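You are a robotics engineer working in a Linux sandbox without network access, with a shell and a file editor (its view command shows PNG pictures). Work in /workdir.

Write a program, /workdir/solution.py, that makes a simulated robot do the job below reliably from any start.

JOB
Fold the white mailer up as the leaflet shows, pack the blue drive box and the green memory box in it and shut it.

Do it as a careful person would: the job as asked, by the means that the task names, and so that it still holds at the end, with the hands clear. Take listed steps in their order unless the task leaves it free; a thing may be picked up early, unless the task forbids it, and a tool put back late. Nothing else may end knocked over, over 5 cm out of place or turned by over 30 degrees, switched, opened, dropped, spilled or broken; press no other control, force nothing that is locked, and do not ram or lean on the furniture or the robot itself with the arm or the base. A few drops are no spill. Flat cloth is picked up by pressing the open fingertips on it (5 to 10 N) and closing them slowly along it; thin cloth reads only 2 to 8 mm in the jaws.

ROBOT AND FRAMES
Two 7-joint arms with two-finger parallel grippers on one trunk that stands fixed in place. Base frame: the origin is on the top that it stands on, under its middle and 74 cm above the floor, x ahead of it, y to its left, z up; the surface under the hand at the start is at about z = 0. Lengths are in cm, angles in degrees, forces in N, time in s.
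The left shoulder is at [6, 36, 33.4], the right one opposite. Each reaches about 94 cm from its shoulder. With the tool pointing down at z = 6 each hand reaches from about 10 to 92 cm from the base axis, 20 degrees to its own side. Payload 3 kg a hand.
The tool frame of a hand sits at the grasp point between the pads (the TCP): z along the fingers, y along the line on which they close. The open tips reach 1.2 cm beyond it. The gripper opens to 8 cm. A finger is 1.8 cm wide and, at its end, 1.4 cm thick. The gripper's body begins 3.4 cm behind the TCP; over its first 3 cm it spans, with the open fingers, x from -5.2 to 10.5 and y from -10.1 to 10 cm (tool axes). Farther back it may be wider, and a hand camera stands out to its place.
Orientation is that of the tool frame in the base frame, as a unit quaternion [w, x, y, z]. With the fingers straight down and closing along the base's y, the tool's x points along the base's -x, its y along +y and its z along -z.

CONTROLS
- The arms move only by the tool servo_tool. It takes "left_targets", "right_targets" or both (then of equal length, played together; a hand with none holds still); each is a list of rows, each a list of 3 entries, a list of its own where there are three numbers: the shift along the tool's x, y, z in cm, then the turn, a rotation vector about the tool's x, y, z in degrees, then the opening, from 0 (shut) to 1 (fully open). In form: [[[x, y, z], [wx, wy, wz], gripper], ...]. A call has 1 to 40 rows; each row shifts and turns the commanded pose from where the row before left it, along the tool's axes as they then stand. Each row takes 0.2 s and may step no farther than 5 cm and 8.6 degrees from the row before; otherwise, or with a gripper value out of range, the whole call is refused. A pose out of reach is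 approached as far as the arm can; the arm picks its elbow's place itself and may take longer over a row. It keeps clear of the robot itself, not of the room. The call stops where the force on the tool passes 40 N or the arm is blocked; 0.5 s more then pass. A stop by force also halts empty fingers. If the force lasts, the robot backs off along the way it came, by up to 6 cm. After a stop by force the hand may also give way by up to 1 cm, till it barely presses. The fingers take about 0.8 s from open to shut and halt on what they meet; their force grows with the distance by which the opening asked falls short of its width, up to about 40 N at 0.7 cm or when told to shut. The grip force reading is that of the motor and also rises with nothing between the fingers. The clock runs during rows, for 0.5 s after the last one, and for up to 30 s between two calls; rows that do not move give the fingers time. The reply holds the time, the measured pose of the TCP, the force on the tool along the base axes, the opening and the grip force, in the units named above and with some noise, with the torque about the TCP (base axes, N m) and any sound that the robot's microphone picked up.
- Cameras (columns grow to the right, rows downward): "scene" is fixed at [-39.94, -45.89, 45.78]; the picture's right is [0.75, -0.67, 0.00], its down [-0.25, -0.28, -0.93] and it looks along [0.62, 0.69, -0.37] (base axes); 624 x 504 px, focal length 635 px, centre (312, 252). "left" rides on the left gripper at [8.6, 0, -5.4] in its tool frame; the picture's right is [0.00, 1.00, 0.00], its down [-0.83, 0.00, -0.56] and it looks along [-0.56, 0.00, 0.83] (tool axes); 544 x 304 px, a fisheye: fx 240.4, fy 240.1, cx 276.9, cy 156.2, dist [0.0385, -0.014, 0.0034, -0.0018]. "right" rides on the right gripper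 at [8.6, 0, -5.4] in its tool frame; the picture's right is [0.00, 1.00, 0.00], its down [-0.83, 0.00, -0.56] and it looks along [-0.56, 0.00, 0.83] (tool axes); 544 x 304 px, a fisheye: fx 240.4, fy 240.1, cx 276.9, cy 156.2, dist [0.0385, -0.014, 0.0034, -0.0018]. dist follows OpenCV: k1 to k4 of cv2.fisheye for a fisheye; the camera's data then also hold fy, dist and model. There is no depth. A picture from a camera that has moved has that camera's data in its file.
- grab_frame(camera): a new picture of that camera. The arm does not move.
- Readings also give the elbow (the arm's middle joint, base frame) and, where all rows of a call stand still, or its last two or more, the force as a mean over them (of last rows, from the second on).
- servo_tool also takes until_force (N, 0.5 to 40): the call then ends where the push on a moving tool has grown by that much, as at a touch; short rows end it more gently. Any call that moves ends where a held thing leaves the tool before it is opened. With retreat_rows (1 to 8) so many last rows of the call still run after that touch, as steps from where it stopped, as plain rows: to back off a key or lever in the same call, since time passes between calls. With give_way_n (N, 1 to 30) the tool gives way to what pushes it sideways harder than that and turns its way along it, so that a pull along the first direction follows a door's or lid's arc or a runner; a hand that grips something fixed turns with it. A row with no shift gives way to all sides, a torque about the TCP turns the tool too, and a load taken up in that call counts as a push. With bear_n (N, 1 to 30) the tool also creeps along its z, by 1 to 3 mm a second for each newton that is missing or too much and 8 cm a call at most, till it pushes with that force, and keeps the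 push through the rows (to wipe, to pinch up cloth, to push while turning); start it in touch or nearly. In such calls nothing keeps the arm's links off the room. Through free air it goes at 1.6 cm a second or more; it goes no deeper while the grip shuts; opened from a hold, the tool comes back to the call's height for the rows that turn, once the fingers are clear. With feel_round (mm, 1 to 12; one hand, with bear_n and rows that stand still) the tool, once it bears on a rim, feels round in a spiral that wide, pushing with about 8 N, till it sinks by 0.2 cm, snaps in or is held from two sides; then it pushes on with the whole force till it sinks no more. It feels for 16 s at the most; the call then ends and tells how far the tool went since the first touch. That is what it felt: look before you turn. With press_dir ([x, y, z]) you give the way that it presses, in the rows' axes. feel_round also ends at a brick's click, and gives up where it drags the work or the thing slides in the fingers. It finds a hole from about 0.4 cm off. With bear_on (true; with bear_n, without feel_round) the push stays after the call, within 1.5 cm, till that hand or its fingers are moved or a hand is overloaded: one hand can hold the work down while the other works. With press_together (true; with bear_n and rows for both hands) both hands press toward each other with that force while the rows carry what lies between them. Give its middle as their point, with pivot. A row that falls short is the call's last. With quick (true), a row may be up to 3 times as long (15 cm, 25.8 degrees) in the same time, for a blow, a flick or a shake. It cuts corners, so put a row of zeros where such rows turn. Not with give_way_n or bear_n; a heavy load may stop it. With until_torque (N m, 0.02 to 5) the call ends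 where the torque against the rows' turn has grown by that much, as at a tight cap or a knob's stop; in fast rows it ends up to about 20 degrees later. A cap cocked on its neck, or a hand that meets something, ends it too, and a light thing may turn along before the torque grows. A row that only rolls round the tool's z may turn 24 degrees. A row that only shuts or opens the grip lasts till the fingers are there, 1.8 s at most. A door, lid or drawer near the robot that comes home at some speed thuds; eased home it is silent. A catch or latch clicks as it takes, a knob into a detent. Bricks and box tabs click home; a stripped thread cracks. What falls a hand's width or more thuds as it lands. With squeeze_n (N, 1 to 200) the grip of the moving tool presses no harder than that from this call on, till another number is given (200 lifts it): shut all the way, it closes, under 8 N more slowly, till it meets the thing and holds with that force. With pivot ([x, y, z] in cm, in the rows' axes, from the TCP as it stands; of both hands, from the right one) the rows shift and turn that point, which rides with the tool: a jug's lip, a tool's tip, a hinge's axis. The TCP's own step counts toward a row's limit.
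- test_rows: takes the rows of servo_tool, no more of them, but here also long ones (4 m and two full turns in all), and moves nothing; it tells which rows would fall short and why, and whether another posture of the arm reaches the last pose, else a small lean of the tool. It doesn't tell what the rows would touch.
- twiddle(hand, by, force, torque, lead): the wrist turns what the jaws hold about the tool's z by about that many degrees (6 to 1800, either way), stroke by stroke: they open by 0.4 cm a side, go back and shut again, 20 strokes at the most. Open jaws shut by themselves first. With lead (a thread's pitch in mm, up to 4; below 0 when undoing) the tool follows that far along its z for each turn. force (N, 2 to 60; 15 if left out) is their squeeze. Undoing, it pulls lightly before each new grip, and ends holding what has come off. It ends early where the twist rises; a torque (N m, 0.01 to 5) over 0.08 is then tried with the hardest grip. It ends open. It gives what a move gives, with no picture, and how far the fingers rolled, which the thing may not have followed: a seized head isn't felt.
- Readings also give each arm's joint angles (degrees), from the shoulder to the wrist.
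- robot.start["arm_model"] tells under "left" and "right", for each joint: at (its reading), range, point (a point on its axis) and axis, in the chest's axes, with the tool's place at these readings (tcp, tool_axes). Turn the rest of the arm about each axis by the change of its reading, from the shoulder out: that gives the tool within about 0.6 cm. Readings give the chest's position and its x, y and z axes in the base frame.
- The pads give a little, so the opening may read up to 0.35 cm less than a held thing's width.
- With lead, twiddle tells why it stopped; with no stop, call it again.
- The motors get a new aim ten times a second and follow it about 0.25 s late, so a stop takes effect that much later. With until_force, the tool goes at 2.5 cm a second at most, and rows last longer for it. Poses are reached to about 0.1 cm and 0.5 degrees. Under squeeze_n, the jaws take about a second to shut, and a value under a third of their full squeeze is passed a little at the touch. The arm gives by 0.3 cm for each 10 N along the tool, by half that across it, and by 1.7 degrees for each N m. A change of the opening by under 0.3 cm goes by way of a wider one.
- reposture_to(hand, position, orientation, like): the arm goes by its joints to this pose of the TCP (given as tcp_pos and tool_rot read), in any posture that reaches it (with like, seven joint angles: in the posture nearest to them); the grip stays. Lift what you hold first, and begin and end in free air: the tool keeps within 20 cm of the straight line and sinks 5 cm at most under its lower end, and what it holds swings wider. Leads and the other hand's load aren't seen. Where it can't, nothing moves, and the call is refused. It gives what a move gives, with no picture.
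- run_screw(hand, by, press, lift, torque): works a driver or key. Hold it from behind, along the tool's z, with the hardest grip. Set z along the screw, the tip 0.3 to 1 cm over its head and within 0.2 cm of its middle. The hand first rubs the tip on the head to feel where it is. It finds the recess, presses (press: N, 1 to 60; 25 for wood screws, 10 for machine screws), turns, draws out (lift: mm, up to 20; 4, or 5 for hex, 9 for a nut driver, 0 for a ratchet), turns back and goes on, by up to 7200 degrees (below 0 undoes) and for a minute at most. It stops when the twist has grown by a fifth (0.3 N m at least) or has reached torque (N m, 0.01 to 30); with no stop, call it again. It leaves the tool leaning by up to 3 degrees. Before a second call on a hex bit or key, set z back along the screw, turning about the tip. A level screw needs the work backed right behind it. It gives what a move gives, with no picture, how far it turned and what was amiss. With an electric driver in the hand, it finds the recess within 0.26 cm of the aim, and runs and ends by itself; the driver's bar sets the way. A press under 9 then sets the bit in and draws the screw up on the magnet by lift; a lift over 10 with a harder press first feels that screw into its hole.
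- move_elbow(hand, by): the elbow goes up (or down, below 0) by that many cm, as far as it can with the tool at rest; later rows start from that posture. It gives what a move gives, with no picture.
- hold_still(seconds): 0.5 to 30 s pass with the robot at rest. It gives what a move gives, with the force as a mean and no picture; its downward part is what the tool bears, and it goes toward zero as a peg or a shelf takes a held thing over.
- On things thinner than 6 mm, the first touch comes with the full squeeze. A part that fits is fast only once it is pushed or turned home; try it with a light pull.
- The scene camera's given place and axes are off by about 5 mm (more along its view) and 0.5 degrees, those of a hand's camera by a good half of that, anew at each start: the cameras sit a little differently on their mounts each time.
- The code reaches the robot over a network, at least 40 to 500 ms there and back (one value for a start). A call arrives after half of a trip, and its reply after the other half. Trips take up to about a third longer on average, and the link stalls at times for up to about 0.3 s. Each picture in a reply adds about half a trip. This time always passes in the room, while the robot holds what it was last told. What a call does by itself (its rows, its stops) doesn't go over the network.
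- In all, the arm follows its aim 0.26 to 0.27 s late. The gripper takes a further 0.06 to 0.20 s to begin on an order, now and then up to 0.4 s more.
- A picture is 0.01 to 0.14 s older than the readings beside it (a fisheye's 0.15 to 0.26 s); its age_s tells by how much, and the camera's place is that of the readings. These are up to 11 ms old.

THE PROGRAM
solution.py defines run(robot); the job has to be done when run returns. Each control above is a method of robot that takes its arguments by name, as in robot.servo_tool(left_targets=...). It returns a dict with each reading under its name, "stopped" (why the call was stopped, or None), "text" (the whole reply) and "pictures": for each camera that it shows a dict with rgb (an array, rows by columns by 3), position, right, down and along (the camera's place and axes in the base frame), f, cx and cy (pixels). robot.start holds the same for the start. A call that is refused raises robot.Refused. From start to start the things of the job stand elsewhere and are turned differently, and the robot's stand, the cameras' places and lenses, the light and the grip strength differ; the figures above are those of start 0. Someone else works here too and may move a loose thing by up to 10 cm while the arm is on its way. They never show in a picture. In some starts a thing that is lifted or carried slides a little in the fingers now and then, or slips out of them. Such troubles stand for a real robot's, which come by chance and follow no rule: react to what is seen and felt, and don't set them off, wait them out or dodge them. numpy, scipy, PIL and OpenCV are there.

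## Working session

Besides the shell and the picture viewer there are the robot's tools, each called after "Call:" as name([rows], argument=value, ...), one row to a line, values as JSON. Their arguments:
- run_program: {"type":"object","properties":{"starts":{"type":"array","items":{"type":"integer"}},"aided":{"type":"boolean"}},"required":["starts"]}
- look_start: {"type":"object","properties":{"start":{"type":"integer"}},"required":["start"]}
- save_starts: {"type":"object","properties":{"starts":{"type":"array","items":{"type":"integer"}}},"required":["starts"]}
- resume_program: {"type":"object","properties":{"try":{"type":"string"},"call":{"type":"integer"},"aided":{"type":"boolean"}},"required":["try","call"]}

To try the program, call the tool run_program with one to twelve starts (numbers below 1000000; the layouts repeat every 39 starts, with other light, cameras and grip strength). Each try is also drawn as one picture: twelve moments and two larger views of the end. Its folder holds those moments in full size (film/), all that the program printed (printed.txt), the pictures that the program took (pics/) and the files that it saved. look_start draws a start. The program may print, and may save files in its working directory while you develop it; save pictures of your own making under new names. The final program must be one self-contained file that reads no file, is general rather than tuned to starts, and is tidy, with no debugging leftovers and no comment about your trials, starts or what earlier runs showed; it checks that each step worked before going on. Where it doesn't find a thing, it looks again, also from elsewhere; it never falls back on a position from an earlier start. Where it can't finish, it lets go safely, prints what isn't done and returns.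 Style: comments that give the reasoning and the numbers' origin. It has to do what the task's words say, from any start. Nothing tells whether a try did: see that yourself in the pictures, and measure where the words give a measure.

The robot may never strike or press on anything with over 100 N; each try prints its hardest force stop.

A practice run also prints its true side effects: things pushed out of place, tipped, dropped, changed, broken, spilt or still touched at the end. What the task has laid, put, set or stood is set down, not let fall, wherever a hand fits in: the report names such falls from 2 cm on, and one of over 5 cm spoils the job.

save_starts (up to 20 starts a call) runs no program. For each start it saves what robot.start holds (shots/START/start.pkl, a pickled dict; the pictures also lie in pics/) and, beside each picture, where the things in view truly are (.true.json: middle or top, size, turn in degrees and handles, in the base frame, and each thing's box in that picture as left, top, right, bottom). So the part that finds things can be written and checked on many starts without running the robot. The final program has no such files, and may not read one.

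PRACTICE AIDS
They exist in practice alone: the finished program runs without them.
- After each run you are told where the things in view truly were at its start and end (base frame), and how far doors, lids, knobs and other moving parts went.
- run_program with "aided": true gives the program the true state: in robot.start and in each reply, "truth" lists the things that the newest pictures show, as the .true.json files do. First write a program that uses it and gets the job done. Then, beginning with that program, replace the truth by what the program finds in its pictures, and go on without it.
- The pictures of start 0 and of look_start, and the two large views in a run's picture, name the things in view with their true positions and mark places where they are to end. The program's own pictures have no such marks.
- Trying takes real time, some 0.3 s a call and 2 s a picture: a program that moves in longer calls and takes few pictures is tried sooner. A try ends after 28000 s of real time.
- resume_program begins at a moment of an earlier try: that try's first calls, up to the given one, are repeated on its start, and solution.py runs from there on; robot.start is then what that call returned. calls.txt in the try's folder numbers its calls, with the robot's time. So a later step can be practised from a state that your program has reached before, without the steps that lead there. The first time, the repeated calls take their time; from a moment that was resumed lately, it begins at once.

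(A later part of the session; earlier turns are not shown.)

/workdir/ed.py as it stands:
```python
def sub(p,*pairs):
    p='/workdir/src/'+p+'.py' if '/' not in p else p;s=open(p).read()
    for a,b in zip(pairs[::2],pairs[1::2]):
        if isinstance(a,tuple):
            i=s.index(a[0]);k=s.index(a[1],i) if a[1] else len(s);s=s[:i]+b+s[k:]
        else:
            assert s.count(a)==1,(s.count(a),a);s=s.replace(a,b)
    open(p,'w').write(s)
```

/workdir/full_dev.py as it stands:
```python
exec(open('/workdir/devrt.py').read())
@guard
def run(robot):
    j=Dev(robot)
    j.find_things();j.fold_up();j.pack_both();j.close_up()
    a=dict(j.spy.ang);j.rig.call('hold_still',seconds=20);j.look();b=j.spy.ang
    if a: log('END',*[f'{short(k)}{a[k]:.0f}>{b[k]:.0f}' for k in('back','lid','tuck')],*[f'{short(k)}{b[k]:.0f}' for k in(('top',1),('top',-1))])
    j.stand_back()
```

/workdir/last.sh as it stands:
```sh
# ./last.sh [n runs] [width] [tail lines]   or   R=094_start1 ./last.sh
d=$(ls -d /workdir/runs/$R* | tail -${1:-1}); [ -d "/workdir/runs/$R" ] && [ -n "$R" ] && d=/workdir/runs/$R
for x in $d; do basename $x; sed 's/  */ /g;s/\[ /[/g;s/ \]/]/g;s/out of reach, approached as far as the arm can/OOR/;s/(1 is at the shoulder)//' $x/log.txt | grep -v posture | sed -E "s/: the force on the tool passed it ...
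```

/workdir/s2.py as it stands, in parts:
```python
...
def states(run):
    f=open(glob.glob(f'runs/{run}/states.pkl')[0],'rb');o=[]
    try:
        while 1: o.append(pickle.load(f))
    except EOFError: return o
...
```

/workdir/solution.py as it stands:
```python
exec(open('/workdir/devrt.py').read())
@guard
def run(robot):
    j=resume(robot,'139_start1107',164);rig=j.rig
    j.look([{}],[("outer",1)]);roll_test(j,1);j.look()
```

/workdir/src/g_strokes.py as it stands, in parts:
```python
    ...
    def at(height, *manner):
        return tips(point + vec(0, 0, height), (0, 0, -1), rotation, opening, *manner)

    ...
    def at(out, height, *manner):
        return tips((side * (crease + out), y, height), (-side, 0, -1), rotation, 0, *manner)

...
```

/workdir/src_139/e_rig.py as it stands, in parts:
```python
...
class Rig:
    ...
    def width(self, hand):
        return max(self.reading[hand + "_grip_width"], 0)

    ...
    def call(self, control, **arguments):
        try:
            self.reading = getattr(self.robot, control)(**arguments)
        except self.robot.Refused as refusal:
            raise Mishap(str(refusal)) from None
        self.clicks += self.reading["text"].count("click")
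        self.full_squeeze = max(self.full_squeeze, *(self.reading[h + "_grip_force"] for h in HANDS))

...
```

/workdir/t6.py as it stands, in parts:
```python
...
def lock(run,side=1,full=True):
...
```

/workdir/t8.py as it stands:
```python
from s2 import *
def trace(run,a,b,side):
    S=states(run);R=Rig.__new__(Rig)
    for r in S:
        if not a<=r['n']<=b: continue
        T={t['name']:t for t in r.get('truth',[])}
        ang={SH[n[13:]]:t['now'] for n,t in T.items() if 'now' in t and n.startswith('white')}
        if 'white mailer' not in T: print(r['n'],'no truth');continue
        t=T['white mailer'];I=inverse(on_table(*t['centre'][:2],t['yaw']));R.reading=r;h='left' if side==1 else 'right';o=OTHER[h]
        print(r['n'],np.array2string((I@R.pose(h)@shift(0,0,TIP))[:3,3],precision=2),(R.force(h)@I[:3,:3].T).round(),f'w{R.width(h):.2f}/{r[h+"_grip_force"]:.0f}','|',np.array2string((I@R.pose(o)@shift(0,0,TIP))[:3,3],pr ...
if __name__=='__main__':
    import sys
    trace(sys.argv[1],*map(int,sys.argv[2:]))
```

```bash
cd /workdir && python3 t8.py 143_start1107 176 222 1
```

```text
176 [ 8.03 -0.33  6.25] [0. 1. 2.] w4.95/0 | [-7.5 -0.   5.2] [-1.  1. 18.] B0 F90 rbe89 rfe89 ro89 rt26 ri75 z0.2 yaw111.0 0 
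177 [ 7.24 -0.33  2.33] [-2.  0.  1.] w4.19/0 | [-7.5 -0.   5.2] [-1.  1. 17.] B89 F90 rbe89 rfe89 ro88 rt21 ri122 z0.2 yaw111.0 0 
178 [ 8.47 -0.33  2.39] [-1. -2. -1.] w0.88/23 | [-7.7 -0.1  5.2] [-0.  1. 16.] B0 F90 rbe90 rfe90 ro90 rt56 ri123 z0.3 yaw111.0 0 
179 [ 8.33 -0.33  2.35] [-4.  2. -0.] w1.28/3 | [-7.7 -0.1  5.2] [-2.  2. 18.] B0 F90 rbe90 rfe90 ro90 rt49 ri124 z0.2 yaw111.0 0 
180 [ 8.46 -0.35  1.9 ] [ 7. -0. 15.] w0.90/11 | [-7.8 -0.   5.2] [-1.  1. 17.] B0 F90 rbe90 rfe90 ro90 rt60 ri120 z0.2 yaw111.0 0 
181 [ 8.45 -0.35  1.88] [12. -3. 21.] w0.90/12 | [-7.9 -0.   5.2] [-1.  1. 17.] B0 F90 rbe90 rfe90 ro90 rt60 ri119 z0.2 yaw111.0 0 
182 [ 8.29 -0.31  1.78] [ 9. -1. 22.] w1.28/2 | [-7.9 -0.   5.2] [-1.  1. 16.] B89 F90 rbe91 rfe91 ro90 rt69 ri107 z0.2 yaw111.0 0 
183 [ 7.59 -0.24  2.28] [ 4. -2.  1.] w2.55/2 | [-7.9 -0.   5.2] [-2. -1. 17.] B90 F90 rbe90 rfe90 ro90 rt54 ri104 z0.3 yaw111.0 0 
184 [ 7.58 -0.29  1.83] [ 5. -0. 18.] w2.64/5 | [-7.8 -0.   5.2] [-2.  0. 16.] B89 F91 rbe90 rfe90 ro90 rt61 ri98 z0.2 yaw111.0 0 
185 [ 7.65 -0.32  1.68] [ 8.  0. 24.] w2.75/8 | [-7.8 -0.   5.2] [-2.  1. 18.] B89 F91 rbe90 rfe90 ro90 rt76 ri83 z0.2 yaw111.0 0 
186 [ 7.68 -0.31  1.54] [ 7. -1. 24.] w2.74/7 | [-7.8 -0.   5.2] [-1.  0. 17.] B89 F91 rbe90 rfe90 ro90 rt90 ri70 z0.2 yaw111.0 0 
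187 [ 7.67 -0.31  1.53] [ 8. -0. 27.] w2.75/7 | [-7.8 -0.   5.2] [-2. -0. 17.] B89 F91 rbe90 rfe90 ro90 rt91 ri70 z0.2 yaw111.0 0 
188 [ 7.67 -0.31  2.17] [ 2.  1. -0.] w2.57/2 | [-7.9 -0.1  5.2] [-4. -0. 18.] B89 F90 rbe90 rfe90 ro90 rt74 ri87 z0.4 yaw111.0 0 
189 [ 8.47 -0.3   2.22] [ 5.  0. -1.] w0.91/28 | [-7.8  0.   5.4] [-2. -0.  8.] B88 F89 rbe90 rfe90 ro90 rt69 ri111 z0.3 yaw111.0 0 stopped in
190 [ 8.47 -0.3   2.22] [ 5.  1. -0.] w0.91/27 | [-7.8 -0.   5.2] [-3.  2. 21.] B0 F90 rbe90 rfe90 ro90 rt69 ri111 z0.3 yaw111.0 0 
191 [ 8.45 -0.29  2.35] [ 5. -1. -0.] w0.91/28 | [-7.8 -0.   5.2] [-3.  1. 21.] B0 F90 rbe90 rfe90 ro90 rt68 ri112 z0.3 yaw111.0 0 
192 [ 8.31 -0.33  2.43] [ 1.  1. -0.] w1.25/0 | [-7.8 -0.   5.1] [-3. -1. 23.] B0 F91 rbe90 rfe90 ro90 rt68 ri108 z0.3 yaw111.0 0 
193 [ 8.45 -0.34  1.83] [10. -2. 13.] w0.89/11 | [-7.7  0.   5.1] [-2. -1. 21.] B0 F91 rbe90 rfe90 ro90 rt70 ri110 z0.2 yaw111.0 0 
194 [ 8.47 -0.34  1.7 ] [10. -2. 16.] w0.90/11 | [-7.7  0.   5.1] [-2. -0. 22.] B90 F91 rbe90 rfe90 ro90 rt77 ri103 z0.2 yaw111.0 0 
195 [ 8.46 -0.33  1.67] [11. -3. 20.] w0.90/11 | [-7.8  0.   5.1] [-2. -1. 21.] B90 F91 rbe90 rfe90 ro90 rt80 ri101 z0.2 yaw111.0 2 
196 [ 8.28 -0.39 10.69] [-1.  2.  0.] w7.99/0 | [-7.8  0.   5.1] [-2. -1. 23.] B0 F0 rbe90 rfe90 ro90 rt79 ri100 z0.2 yaw111.0 0 
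197 [ 8.26 -0.39 10.68] [ 1.  0. -1.] w7.99/0 | [-7.7 -0.   5.5] [-1.  1.  4.] B0 F0 rbe90 rfe90 ro90 rt79 ri100 z0.2 yaw111.0 0 
198 [ 8.06 -0.44 10.67] [-0. -0.  1.] w7.99/0 | [-8.2  0.4 10.2] [-1.  1. -1.] B0 F0 rbe90 rfe90 ro90 rt79 ri100 z0.2 yaw109.0 0 
199 [ 8.06 -0.45 10.67] [-1.  0. -0.] w7.99/0 | [-12.1   0.4  11. ] [-1.  0. -0.] B0 F0 rbe90 rfe90 ro90 rt79 ri100 z0.2 yaw109.0 0 
200 [ 8.07 -0.46 10.67] [-0.  0. -0.] w7.99/0 | [-14.3   3.7   7. ] [ 0. -0. -0.] B0 F0 rbe90 rfe90 ro90 rt79 ri100 z0.2 yaw109.0 0 
201 [ 8.05 -0.43 10.67] [-0.  0.  0.] w7.99/0 | [-33.9   7.5  35.7] [ 0. -0.  0.] B82 F88 rbe90 rfe90 ro90 rt79 ri100 z0.2 yaw109.0 0 
202 [-3.54  1.72 26.65] [ 1.  1. -1.] w7.99/0 | [-33.9   7.5  35.7] [-0.  0.  0.] B82 F88 rbe90 rfe0 ro90 rt79 ri100 z0.2 yaw109.0 0 
204 [ 4.   -7.22 26.71] [ 0. -1. -0.] w7.99/0 | [-33.9   7.5  35.6] [-0.  0. -0.] B82 F88 rbe90 rfe90 ro90 rt79 ri100 z0.2 yaw109.0 0 
206 [ 49.35 -21.08  35.67] [-1.  0.  1.] w7.99/0 | [-33.9   7.5  35.7] [-0.  0.  0.] B0 F0 rbe0 rfe0 ro0 rt0 ri0 z0.2 yaw109.0 0 
207 [ 49.34 -21.1   35.67] [0. 0. 0.] w7.99/0 | [-10.2  -4.9  26.7] [-0.  1.  0.] B82 F88 rbe0 rfe0 ro0 rt79 ri0 z0.2 yaw109.0 0 
```

```bash
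cd /workdir && python3 - <<'E'
from ed import sub
sub('g_strokes','''    lock += [at(6.56, 1.4, 1.2, 0)] * 3 + [at(6.56, 1.3, 1.2, 0, 0.15, 24)]
''','''    home = [at(6.56, 1.4, 1.2, 0)] * 3 + [at(6.56, 1.3, 1.2, 0, 0.15, 24)]
''','''    flatten = lock[:3] + [at(5.1, 1.3, 2.5, 0, 0.15, 28), at(5.1, 2.3, 2.5, 0, 0.15)]
    again = flatten + lock + [at(6.56, 2.3, 1.2, 0, alone=True)] + (flatten + lock) * 3
    stroke += lock + [way._replace(spare=True) for way in again]
''','''    again = home + lock[:3] + [at(5.1, 1.3, 2.5, 0, 0.15, 28), at(5.1, 2.3, 2.5, 0, 0.15)] + lock
    again = again + [at(6.56, 2.3, 1.2, 0, alone=True)] + again * 3
    stroke += lock + [way._replace(spare=True) for way in again] + home
''')
E
sed -n '/^def roll_side/,/^def hold_side/p' src/g_strokes.py | tail -24; R=139_start1111 ./last.sh 1 170 | head -20; python3 - <<'E'
from s2 import *
for r in states('139_start1111'):
    if 18<=r['n']<=36:
        T={t['name']:t for t in r.get('truth',[])};g=T.get('green memory box',{})
        print(r['n'],*[(np.round(r[h+'_tcp_pos'],1).tolist(),r[h+'_contact_force'],r[h+'_grip_width']) for h in HANDS if r[h+'_tcp_pos'][2]<30],g.get('centre'),g.get('tilt'),(r['stopped'] or '')[:70])
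E
```

```text
        crease, outer = shift(8.83 * side, 0, CARD / 2), max(outer, 45)
        stroke = [carried(at(3.9, z, opening, lean), crease @ ry(side * (90 - a)) @ inverse(crease), 0.7)
                  for z, opening, lean, a in [(11, 5, 0, outer),
                                              *np.linspace((5, 5, 0, outer), (4.8, 4.2, 22, 90), 5)]]
        stroke += [at(3.7, 5, 4.2, 0, 0.5)]
    stroke += [at(3.7, 4, 4.2, 0, 0.5), at(3.7, 2.3, 4.2, 0, 0.5)]
    # A hard pinch, rising, scrapes the tabs over the bottom.  A light one then keeps them over
    # their slots while the palm presses them in, and with none they go fully home.
    lock = [at(5.1, 2.3, 2.5, 0)] * 3 + [at(6.8, 2.3, 0, 0)] + [at(7.16, 2.4, 0, 0, 0.2)] * 6
    lock = [way._replace(squeeze=200) for way in lock]
    lock += [at(6.56, 2.3, 1.2, 0)] * 2 + [at(7.16, 2.3, 0, 0, squeeze=10)] * 7
    lock += [at(7.16, 1.4, 0, 0, 0.15, 22, squeeze=10)]
    home = [at(6.56, 1.4, 1.2, 0)] * 3 + [at(6.56, 1.3, 1.2, 0, 0.15, 24)]
    # If the last crease has taken most of the bend, the top has to be pressed flat while the tabs
    # are off the bottom.  Walls that are held past upright wedge the strip, so the last tries are
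    # made without the hold.
    again = home + lock[:3] + [at(5.1, 1.3, 2.5, 0, 0.15, 28), at(5.1, 2.3, 2.5, 0, 0.15)] + lock
    again = again + [at(6.56, 2.3, 1.2, 0, alone=True)] + again * 3
    stroke += lock + [way._replace(spare=True) for way in again] + home
    # A strip that has not locked would spring against jaws less wide, and be lifted by them.
    return stroke + [at(3.16, z, 8, 0, 1.5) for z in (2.3, 2.3, 2.3, 2.3, 11)]


def hold_side(side):
139_start1111
17 found [13. -9. -89.] [36. 21. -80.] [34. -28. 4.]
17 <transfer green R2.1 tilt0 [34. -28. 4.] [45. -26. 0.]
 26>> stopped in row 1 (right hand): the held thing left the tool; the commanded pose is now the measured one
 28>> stopped in row 6 (right hand) at 40 N
 30>> stopped in row 5 (right hand) at 51 N
! 30 setting the green box aside: stopped in row 5 (right hand) at 51 N (th
54 t116 R2.1 R1.4 see [12.6 -8.6 -89.1] rbe82 | 
72 t166 L2.6 see [12.6 -8.7 -88.9] lbe84 | true [-0.3 -0.1 -0.1] 
77 t182 L2.7 see [12.8 -7. -134.4] | 
84 t207 L2.1 see [12.8 -7.1 -134.4] B43 | 
91 t228 L2.8 see [21.5 -6.3 129.6] | 
104 t272 R2.3 see [21.4 -6.4 130.] lfe82 | true [0.1 -0.3 -0.] 
119 t322 L2.0 see [21.5 -6.5 130.1] rfe82 | 
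129 t355 L1.9 see [21.2 -6.7 129.8] F45 | 
129 <transfer green R2.8 tilt0 [45. -27. 178.] [48. -20. 0.]
148 t409 R3.0 L2.8 see [27. -9.9 111.1] | 
163 t455 L2.1 see [26.9 -9.9 111.1] ro25 | rt5
 174>> heard: click, click
185 t520 L1.8 see [26.4 -9.8 107.] F84 B84 L6 ro90 rt90 ri90 | true [0.2 -0. 1.] L-1 lbe78 lfe77 B89
18 ([20.0, 4.1, 26.7], [0.1, -0.3, 0.0], 8.01) [34.1, -28.1, 0.8] 0 
19 ([25.0, -0.9, 18.4], [-0.1, 0.2, -0.7], 8.01) [34.1, -28.1, 0.8] 0 
20 ([34.0, -28.2, 9.2], [0.7, 0.3, -0.4], 8.01) [34.1, -28.1, 0.8] 0 
22 ([34.2, -28.1, 5.1], [0.1, -0.1, 0.0], 4.47) [34.1, -28.1, 4.2] 0 
23 ([37.2, -27.6, 6.8], [0.0, -0.7, -0.1], 4.47) [37.2, -27.6, 5.8] 0 
24 ([40.6, -26.8, 7.1], [0.2, -0.5, -0.5], 4.47) [40.6, -26.8, 6.2] 0 
25 ([45.1, -26.0, 5.2], [-0.9, -0.4, -0.4], 4.47) [45.0, -26.0, 4.3] 0 
26 ([45.1, -26.0, 5.2], [-0.1, 0.4, -0.7], 0.01) [45.0, -26.1, 0.8] 0 stopped in row 1 (right hand): the held thing left the tool; the comma
27 ([45.1, -26.0, 5.2], [1.2, 0.2, 0.9], 0.01) [45.0, -26.1, 0.8] 0 
28 ([45.0, -26.1, 2.9], [0.2, -0.3, -0.5], 0.01) [45.0, -26.1, 0.8] 0 stopped in row 6 (right hand): the force on the tool passed its limit 
29 ([45.0, -26.1, 2.8], [-0.2, -0.3, 0.1], 0.01) [45.0, -26.1, 0.8] 0 
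30 ([45.0, -26.1, 2.8], [-0.7, -2.0, 0.1], 1.5) [45.1, -26.0, 0.8] 0 stopped in row 5 (right hand): the force on the tool passed its limit 
31 ([45.0, -26.0, 2.8], [0.5, 0.7, 3.8], 3.02) [45.1, -26.4, 0.8] 0 
32 ([45.0, -26.0, 4.6], [0.3, 0.0, -0.9], 3.01) [45.1, -26.4, 0.8] 0 
33 ([45.0, -26.0, 9.8], [-0.1, 1.2, -0.3], 3.01) [45.1, -26.4, 0.8] 0 
34 ([45.5, -14.8, 18.6], [0.4, -0.1, 0.1], 3.01) [45.1, -26.4, 0.8] 0 
35 ([45.1, -8.9, 27.7], [-0.6, -0.2, 0.3], 3.01) [45.1, -26.4, 0.8] 0 
```

```bash
cd /workdir && cat src/i_move.py
```

```text
# ---------------------------------------------------------------- moving the work

MIDDLE, MEAN_RADIUS = vec(0, 5.5, 0), 13  # of the blank's area, which decide how it slides


def spot_of(frame):
    return vec(frame[0, 3], frame[1, 3], atan2(frame[1, 0], frame[0, 0]))


def way_to(frame, spot):
    """From a frame on the table to a spot (x, y, yaw), turning the short way."""
    way = spot - spot_of(frame)
    return vec(way[0], way[1], wrap(way[2]))


def frames_along(frame, spots):
    frames = [frame]
    for spot in spots:
        start, way = spot_of(frames[-1]), way_to(frames[-1], spot)
        count = int(max(norm(way[:2]) / 4, abs(way[2]) / 12)) + 1
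        frames += [on_table(*start + way * k / count) for k in range(1, count + 1)]
    return frames


def slide(point, move):
    """How the flat blank moves when this point of it is taken along by a fingertip."""
    motion = np.eye(4)
    for _ in range(10):
        lever = motion[:3, :3] @ (point - MIDDLE)
        angle = np.degrees(np.cross(lever, move / 10)[2] / (MEAN_RADIUS ** 2 + lever @ lever))
        motion = shift(*move / 10) @ motion @ shift(*point) @ rz(angle) @ shift(*-point)
    return motion


def flights(hand, start, end):
    """Ways for a load from one pose to another, on arcs round the shoulder.  (reposture_to often
    refuses a loaded hand, and would swing the load high and wide.)"""
    def polar(pose, point=(0, 0, 0)):
        x, y, z = apply(pose, point) - foot
        return np.hypot(x, y), atan2(y, x), z

    foot, wrist = SHOULDER * MIRROR[hand] * (1, 1, 0), (0, 0, -HAND_LENGTH)
    rotation = step_between(start, end)[1]
    long_way = -np.copysign(360, start[2, :3] @ rotation)
    arches = (2, 2), (8, 8), (18, 18), (36, 12), (45, 22)  # each rises by the first, cut off at the second
    for (rise, top), bulge, spin in product(arches, (0, -5, 5, -10), (0, long_way)):
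        ways = []
        for t, (radius, bearing, z) in zip(np.linspace(0, 1, 11), np.linspace(polar(start), polar(end), 11)):
            pose = rz(spin * t) @ start @ turn(rotation * t)
            radius += bulge * sin(180 * t)
            z += min(rise * sin(180 * t), top)
            pose[:3, 3] = foot + (radius * cos(bearing), radius * sin(bearing), z)
            # Close to the shoulder the hand leans, so that its wrist stays 31 cm out.
            lean = np.clip(3 * (31 - polar(pose, wrist)[0]), 0, 45 * abs(sin(180 * t)))
            pose[:3, :3] = (rz(bearing) @ ry(lean) @ rz(-bearing) @ pose)[:3, :3]
            ways.append(Way(pose, 0, 2))
        yield ways


class Transfer(NamedTuple):
    """A plan for taking a box, carrying it and putting it down."""
    rating: float
    taking: Plan
    flight: list
    putting: Plan


class Mover(Bench):
    """Brings the mailer and the boxes to other places."""

    def table_round(self, frame, points):
        """How much bare table there is round these points."""
        return distance_from(~self.free)[footprint(apply(frame, points), 0)].min() - 0.7

    def is_on_table(self, frame, points):
        return self.table_round(frame, points) > 0.5

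    def room_for(self, mailer):
        """Free space round the mailer.  Flat card slides under the robot's feet."""
        points = mailer.points()
        raised = np.insert(points[points[:, 2] > 0.8], 3, 0, 1)
        return min(self.fixed.query(points, distance_upper_bound=5)[0].min(),
                   gap(raised, FIXED_BALLS) if len(raised) else 5)

    def slides(self, spot):
        """Ways to bring the flat blank nearer to the spot: its motion, and strokes that make it."""
        frame = self.mailer.frame
        for x, y in [(0, y) for y in (-8, -3, 1, 3.5, 5.5, 8, 11, 15, 20, 24)] + [
                (x, y) for x in (-6, 6) for y in (3, 5.5, 8)] + [(-15, 2), (15, 2)]:
            point = vec(x, y, CARD)
            move = apply(inverse(frame) @ on_table(*spot), point) - point
            if self.is_on_table(frame, [point, point + 1.2 * move]):
                yield slide(point, move), [drag(point, rz(yaw) @ attitude(1, 0, lean, 15), move)
                                           for lean in (14, -14, 32, -32) for yaw in range(0, 360, 90)]
        angle = np.clip(way_to(frame, spot)[2], -30, 30)
        s = np.copysign(1, angle)
        for point, push in (((18, -4.9 * s), (0, s)), ((-18, 4.9 * s), (0, -s)),
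                            ((7.15 * s, 23.8), (-s, 0)), ((12.55 * s, 17.5), (-s, 0))):
            # Pushed on a far edge, it turns about a point on the other side of its middle.
            point, push = vec(*point, 0), vec(*push, 0)
            lever = np.cross(push, np.cross(point - MIDDLE, push))
            pivot = shift(*MIDDLE - lever * MEAN_RADIUS ** 2 / (lever @ lever))
            motions = [pivot @ rz(a) @ inverse(pivot) for a in np.linspace(0, angle, 5)]
            path = [point - 2.2 * push] + [apply(motion, point - 1.1 * push) for motion in motions]
            heading = atan2(push[1], push[0]) + angle / 2
            if abs(angle) > 4 and self.is_on_table(frame, path):
                yield motions[-1], [shove(path, rz(heading) @ attitude(1, swivel, 6, 3))
                                    for swivel in (0, 180)]

    def slide_plans(self, spot):
        def rest_of_way(option):
            way = way_to(frame @ option[0], spot)
            return norm(way[:2]) + 3 * abs(way[2])  # a shift is more easily made than a turn

        frame = self.mailer.frame
        least_room = min(self.room_for(self.mailer), self.room_for(self.mailer.at(on_table(*spot))), 1) - 0.3
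        for motion, strokes in sorted(self.slides(spot), key=rest_of_way):
            if (rest_of_way([motion]) < rest_of_way([np.eye(4)]) - 0.4
                    and self.room_for(self.mailer.at(frame @ motion)) > least_room):
                plan = best_of(self.plan(frame, hand, stroke) for stroke in strokes for hand in HANDS)
                yield plan.rating, plan, frames_along(frame, [spot_of(frame @ motion)])

    def carry_plans(self, spot):
        frame, angles = self.mailer.frame, self.mailer.angles
        frames, detour = frames_along(frame, [spot]), vec(0, 0, 0)
        for k in range(1, len(frames) - 1):  # bend the way round whatever stands near it
            detour = max((detour + (x, y, 0) for x, y in product(range(-2, 3), repeat=2)),
                         key=lambda d: min(self.room_for(self.mailer.at(shift(*d) @ frames[k])), 2.5)
                         - norm(d) / 20)
            frames[k] = shift(*detour) @ frames[k]
        if angles["inner", 1] > 75:
            grips = [take_front(-2.5 * np.copysign(1, side * lean), attitude(side, 0, lean), angles["front"])
                     for lean in (0, 15, -15) for side in (1, -1)]
            grips += [take_side(side, 8) for side in (1, -1)
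                      if angles["inner", side] > 75 and angles["wing", side] < 45]
        else:
            grips = [take_ear(side, end, angles[wall], pitch, swivel)
                     for pitch, swivel, (wall, end), side in product(
                         (20, 0, -20), (-90, 90), (("front", -1), ("back", 1)), (1, -1))
                     if angles[wall + " ear", side] > 70 and angles["top", side] < 20
                     and (pitch >= 0 or wall == "front" or angles["back"] < 10)]
        for share in (1, 0.7, 0.4):
            part = frames[:max(round(share * len(frames)), 2)]
            plan = best_of(self.plan(frame, hand, carry(grip, inverse(frame) @ part[1:]))
                           for grip in grips for hand in HANDS)
            yield plan.rating, plan, part

    def plan_move(self, spot):
        """One stroke that brings the mailer nearer to the spot, and the frames it goes through."""
        has_handle = any(self.mailer.angles["back ear", side] > 70 for side in (1, -1))
        best = best_of((self.carry_plans if has_handle else self.slide_plans)(spot), enough=1)
        if best[0] < -0.5:
            raise Mishap("no hand has room to move the mailer")
        return best[1:]

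    # ------------------------------------------------------------ the two boxes

    def search_box(self, colour):
        x, y, _ = self.boxes[colour].frame[:3, 3]
        if not (self.spot_box(colour, [self.view_over(x, y, 13)], 16)
                or any(self.spot_box(colour, self.survey(), 100) for _ in range(3))):
            raise Unfinished("finding the %s box" % colour)

    def is_on_edge(self, colour):
        return self.boxes[colour].panels is ON_EDGE[colour]

    def bystanders(self, colour, mailer):
        """What a hand that handles this box has to keep clear of; flat card is no hindrance."""
        bodies = [mailer] + [box for name, box in self.boxes.items() if name != colour]
        points = np.concatenate([POST_BALLS[:1, :3]] + [body.points() for body in bodies])
        return Room(self.fixed, points[points[:, 2] > 0.7], np.zeros(0))

    def plan_beside(self, room, frame, hand, stroke):
        """A plan for a stroke on which the hand touches nothing of this room."""
        free = room.round_hand(poses_of(frame, stroke), max(way.opening for way in stroke)) + 1
        plan = self.plan(frame, hand, stroke) if free > 1 else Plan(-np.inf)
        return plan._replace(rating=min(plan.rating, free))

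    def pick_plans(self, frame, room, tilts, least=1):
        """A box close under a shoulder is out of that arm's reach unless the hand is tilted."""
        hands = sorted(HANDS, key=lambda hand: -SIDE[hand] * frame[1, 3])
        for hand, tilt, half_turn in product(hands, tilts, (0, 180)):
            along = 2.5 * sin(tilt) * cos(half_turn)
            plan = self.plan_beside(room, frame, hand, pick(along, rz(half_turn) @ ry(180 + tilt)))
            if plan.rating > least:
                yield plan

    def transfer_plans(self, colour, taking, putting, mailer):
        """Ways to join two plans.  A box may slip and tumble, so it had better stay well within the
        bare table, the more so the higher it is."""
        def strays(flight):
            lack = [2 + way.pose[2, 3] / 4 - self.table_round(way.pose, [(0, 0, 0)]) for way in flight]
            return np.clip(lack, 0, 4).sum() / 4

        hand, room = taking.hand, self.bystanders(colour, mailer)
        before, after = poses_of(taking.frame, taking.stroke), poses_of(putting.frame, putting.stroke)
        load = apply(inverse(taking.stroke[3].pose), list(product((-4, -1.3, 1.3, 4), (-1.2, 1.2), [0.8])))
        for flight in sorted(flights(hand, before[-1], after[0]), key=strays):
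            poses = [flight[0].pose]
            for way in flight[1:-1]:
                poses += line(poses[-1], way.pose, 3, 15)
            # The leaflet is so light that it would be swept along unfelt, so it gets a wider berth.
            berth = np.minimum(np.arange(len(poses) - 1), 1.8)
            free = room.round_hand(poses[1:], BOX_SIZE[colour][1], np.insert(load, 3, 1.3, 1), berth) + 0.8
            if free > 1:
                tracks, ratings = self.tracks(hand, before + poses + after, [mailer])
                for track, rating in zip(tracks[:1], ratings):
                    rating = min(rating, free, 0.8 + 2 / (1 + strays(flight)))
                    yield Transfer(rating, taking._replace(starts={hand: track[0]}), flight, putting)

    def holds(self, hand, colour):
        return abs(self.rig.width(hand) + 0.2 - BOX_SIZE[colour][1]) < 0.6

    def transfer(self, colour, plan):
        _, taking, flight, putting = plan
        hand, planned = taking.hand, taking.frame
        self.rig.set_jaws(hand, 8)
        self.take_places(taking)
        if not self.spot_box(colour, [self.snap(hand)], 6):
            raise Mishap("the box is no longer where it was")
        x, y, yaw = spot_of(inverse(planned) @ self.boxes[colour].frame)
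        if np.hypot(x, y) > 2 or abs(wrap(yaw, 180)) > 10 or self.is_on_edge(colour):
            raise Mishap("the box has been moved")
        origin = planned @ on_table(x, y, wrap(yaw, 180))
        self.rig.perform(hand, origin, taking.stroke)
        try:
            for leg in (flight[1:4], flight[4:7], flight[7:], []):
                if not self.holds(hand, colour):
                    raise Mishap("the box is not in the jaws")
                self.rig.play(hand, leg)
                self.boxes[colour] = self.boxes[colour].at(shift(*self.rig.pose(hand)[:2, 3], 0))
            self.rig.perform(hand, putting.frame, putting.stroke)
            self.boxes[colour] = self.boxes[colour].at(putting.frame)
        except Mishap:
            if self.holds(hand, colour):  # it is put back rather than let fall
                flown = np.argmin([norm((way.pose - self.rig.pose(hand))[:2, 3]) for way in flight])
                self.rig.play(hand, flight[flown::-1])
                self.rig.perform(hand, origin, put(taking.stroke[3].pose, BOX_SIZE[colour][1], 3.5))
                self.boxes[colour] = self.boxes[colour].at(origin)
            raise

    def taken_cells(self, colour):
        taken = ~self.free | footprint(POST_BALLS[:1], 6) | footprint(COLUMN_BALLS, 10)
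        for name, box in self.boxes.items():
            taken |= footprint(box.points(), 5) & (name != colour)
        return taken

    def draw_out(self, colour):
        """Drag a box into the open from where no hand can grip it.  One on its edge falls flat."""
        seemed_on_edge = self.is_on_edge(colour)
        self.search_box(colour)
        if seemed_on_edge and not self.is_on_edge(colour):  # a slanting view can deceive
            return
        box = self.boxes[colour]
        panel = box.panels["box"]
        # The fingertip goes on its middle, or near an arm's foot or the leaflet on its outer end.
        tops = [(panel.rim.max(0) - 0.8) * (x, y, 0) for x, y in product((0, 1, -1), repeat=2)]
        top = max(apply(box.frame @ shift(0, 0, 2 * panel.half), tops),
                  key=lambda p: min(gap(np.append(p, 0)[None], BERTH_BALLS), self.fixed.query(p)[0] - 5, 3))
        taken = self.taken_cells(colour) | footprint(self.mailer.points(), 0)

        def hindrance(move):
            """It should end 32 to 38 cm from a shoulder, and a hand's breadth from other things."""
            swept = np.concatenate([box.points() + move * t for t in (0.4, 0.7, 1)])
            reach = min(norm((top + move - SHOULDER * MIRROR[hand])[:2]) for hand in HANDS)
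            return (np.sum(taken & footprint(swept, 0)) + max(32 - reach, 0, reach - 38) + norm(move) / 10
                    + max(13 - self.fixed.query(top + move)[0], 0)
                    + 10 * self.is_on_edge(colour) * abs(unit(move) @ box.frame[:3, 0]))

        def plan_drag(move):
            strokes = (drag(top, rz(yaw) @ attitude(1, 0, lean, 4), move)
                       for lean in (30, -30, -48, -62, 12) for yaw in range(0, 360, 30))
            plan = best_of(self.plan_beside(room, np.eye(4), hand, stroke)
                           for stroke in strokes for hand in HANDS)
            return plan.rating, plan, move

        room = self.bystanders(colour, self.mailer)
        moves = [length * vec(cos(a), sin(a), 0) for length in (6, 10, 14) for a in range(-105, 106, 15)]
        _, plan, move = best_of(map(plan_drag, sorted(moves, key=hindrance)[:12]), 1)[:3]
        for hand in HANDS:  # open jaws would not be let near an arm's foot
            self.rig.set_jaws(hand, 0)
        self.carry_out(plan or Plan(-np.inf))
        self.boxes[colour] = box.at(shift(*move) @ box.frame)
        self.search_box(colour)

    def waiting_places(self, colour, hand, zone):
        """Frames on free table within this hand's reach and outside the zone, the best first."""
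        box, taken = self.boxes[colour], self.taken_cells(colour)
        reach = norm((GRID - SHOULDER * MIRROR[hand])[..., :2])
        # A plain posture reaches no nearer than 30 cm, and the way to the mailer should be short.
        score = np.minimum(distance_from(zone), 6) + np.minimum(distance_from(taken), 7) / 3
        score -= norm(GRID - (33, 20 * SIDE[hand], 0)) / 20 + np.clip((31.5 - reach) / 2, 0, 3)
        score[(distance_from(taken) < 4) | (reach < 22) | (reach > 75) | (GRID[..., 0] < 5)] = 0
        while score.max() > 0.5:
            x, y, _ = best = GRID.reshape(-1, 3)[score.argmax()]
            score[norm(GRID - best) < 5] = 0
            for frame in (on_table(x, y, yaw) for yaw in range(0, 360, 45)):
                if not np.any(footprint(box.at(frame).points(), 1) & (zone | taken)):
                    yield frame

    def set_aside(self, colour, zone):
        """Put a box where it is out of the way and easily taken, or at least drag it nearer."""
        def plans(taking):
            stroke = put(taking.stroke[3].pose, BOX_SIZE[colour][1], 3.5)
            for frame in islice(self.waiting_places(colour, taking.hand, zone), 24):
                putting = self.plan_beside(room, frame, taking.hand, stroke)
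                if putting.rating > 1.5 and any(self.pick_plans(frame, room, (0,), 2)):
                    yield from islice(self.transfer_plans(colour, taking, putting, self.mailer), 6)

        room = self.bystanders(colour, self.mailer)
        takings = self.pick_plans(self.boxes[colour].frame, room, (0, 15, -15, 30, -30, 42, -42))
        plan = best_of((plan for taking in takings for plan in plans(taking)), 1.3)
        if plan.rating < 0.5 or self.is_on_edge(colour):
            return self.draw_out(colour)
        self.transfer(colour, plan)
        if not self.spot_box(colour, [self.snap(plan.taking.hand)], 6):
            raise Mishap("the box is not where it was put")
```

```bash
cd /workdir && python3 - <<'E'
from ed import sub
sub('e_rig','''            self.call("servo_tool", squeeze_n=squeeze, **{hand + "_targets": rows})
''','''            width_before = self.width(hand)
            self.call("servo_tool", squeeze_n=squeeze, **{hand + "_targets": rows})
''','''                if is_stuck or not re.search''','''                is_lost = "left the tool" in text and self.width(hand) < 0.1 < width_before
                if is_stuck or is_lost or not re.search''')
E
cp full_dev.py solution.py
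```

```text
(no output)
```

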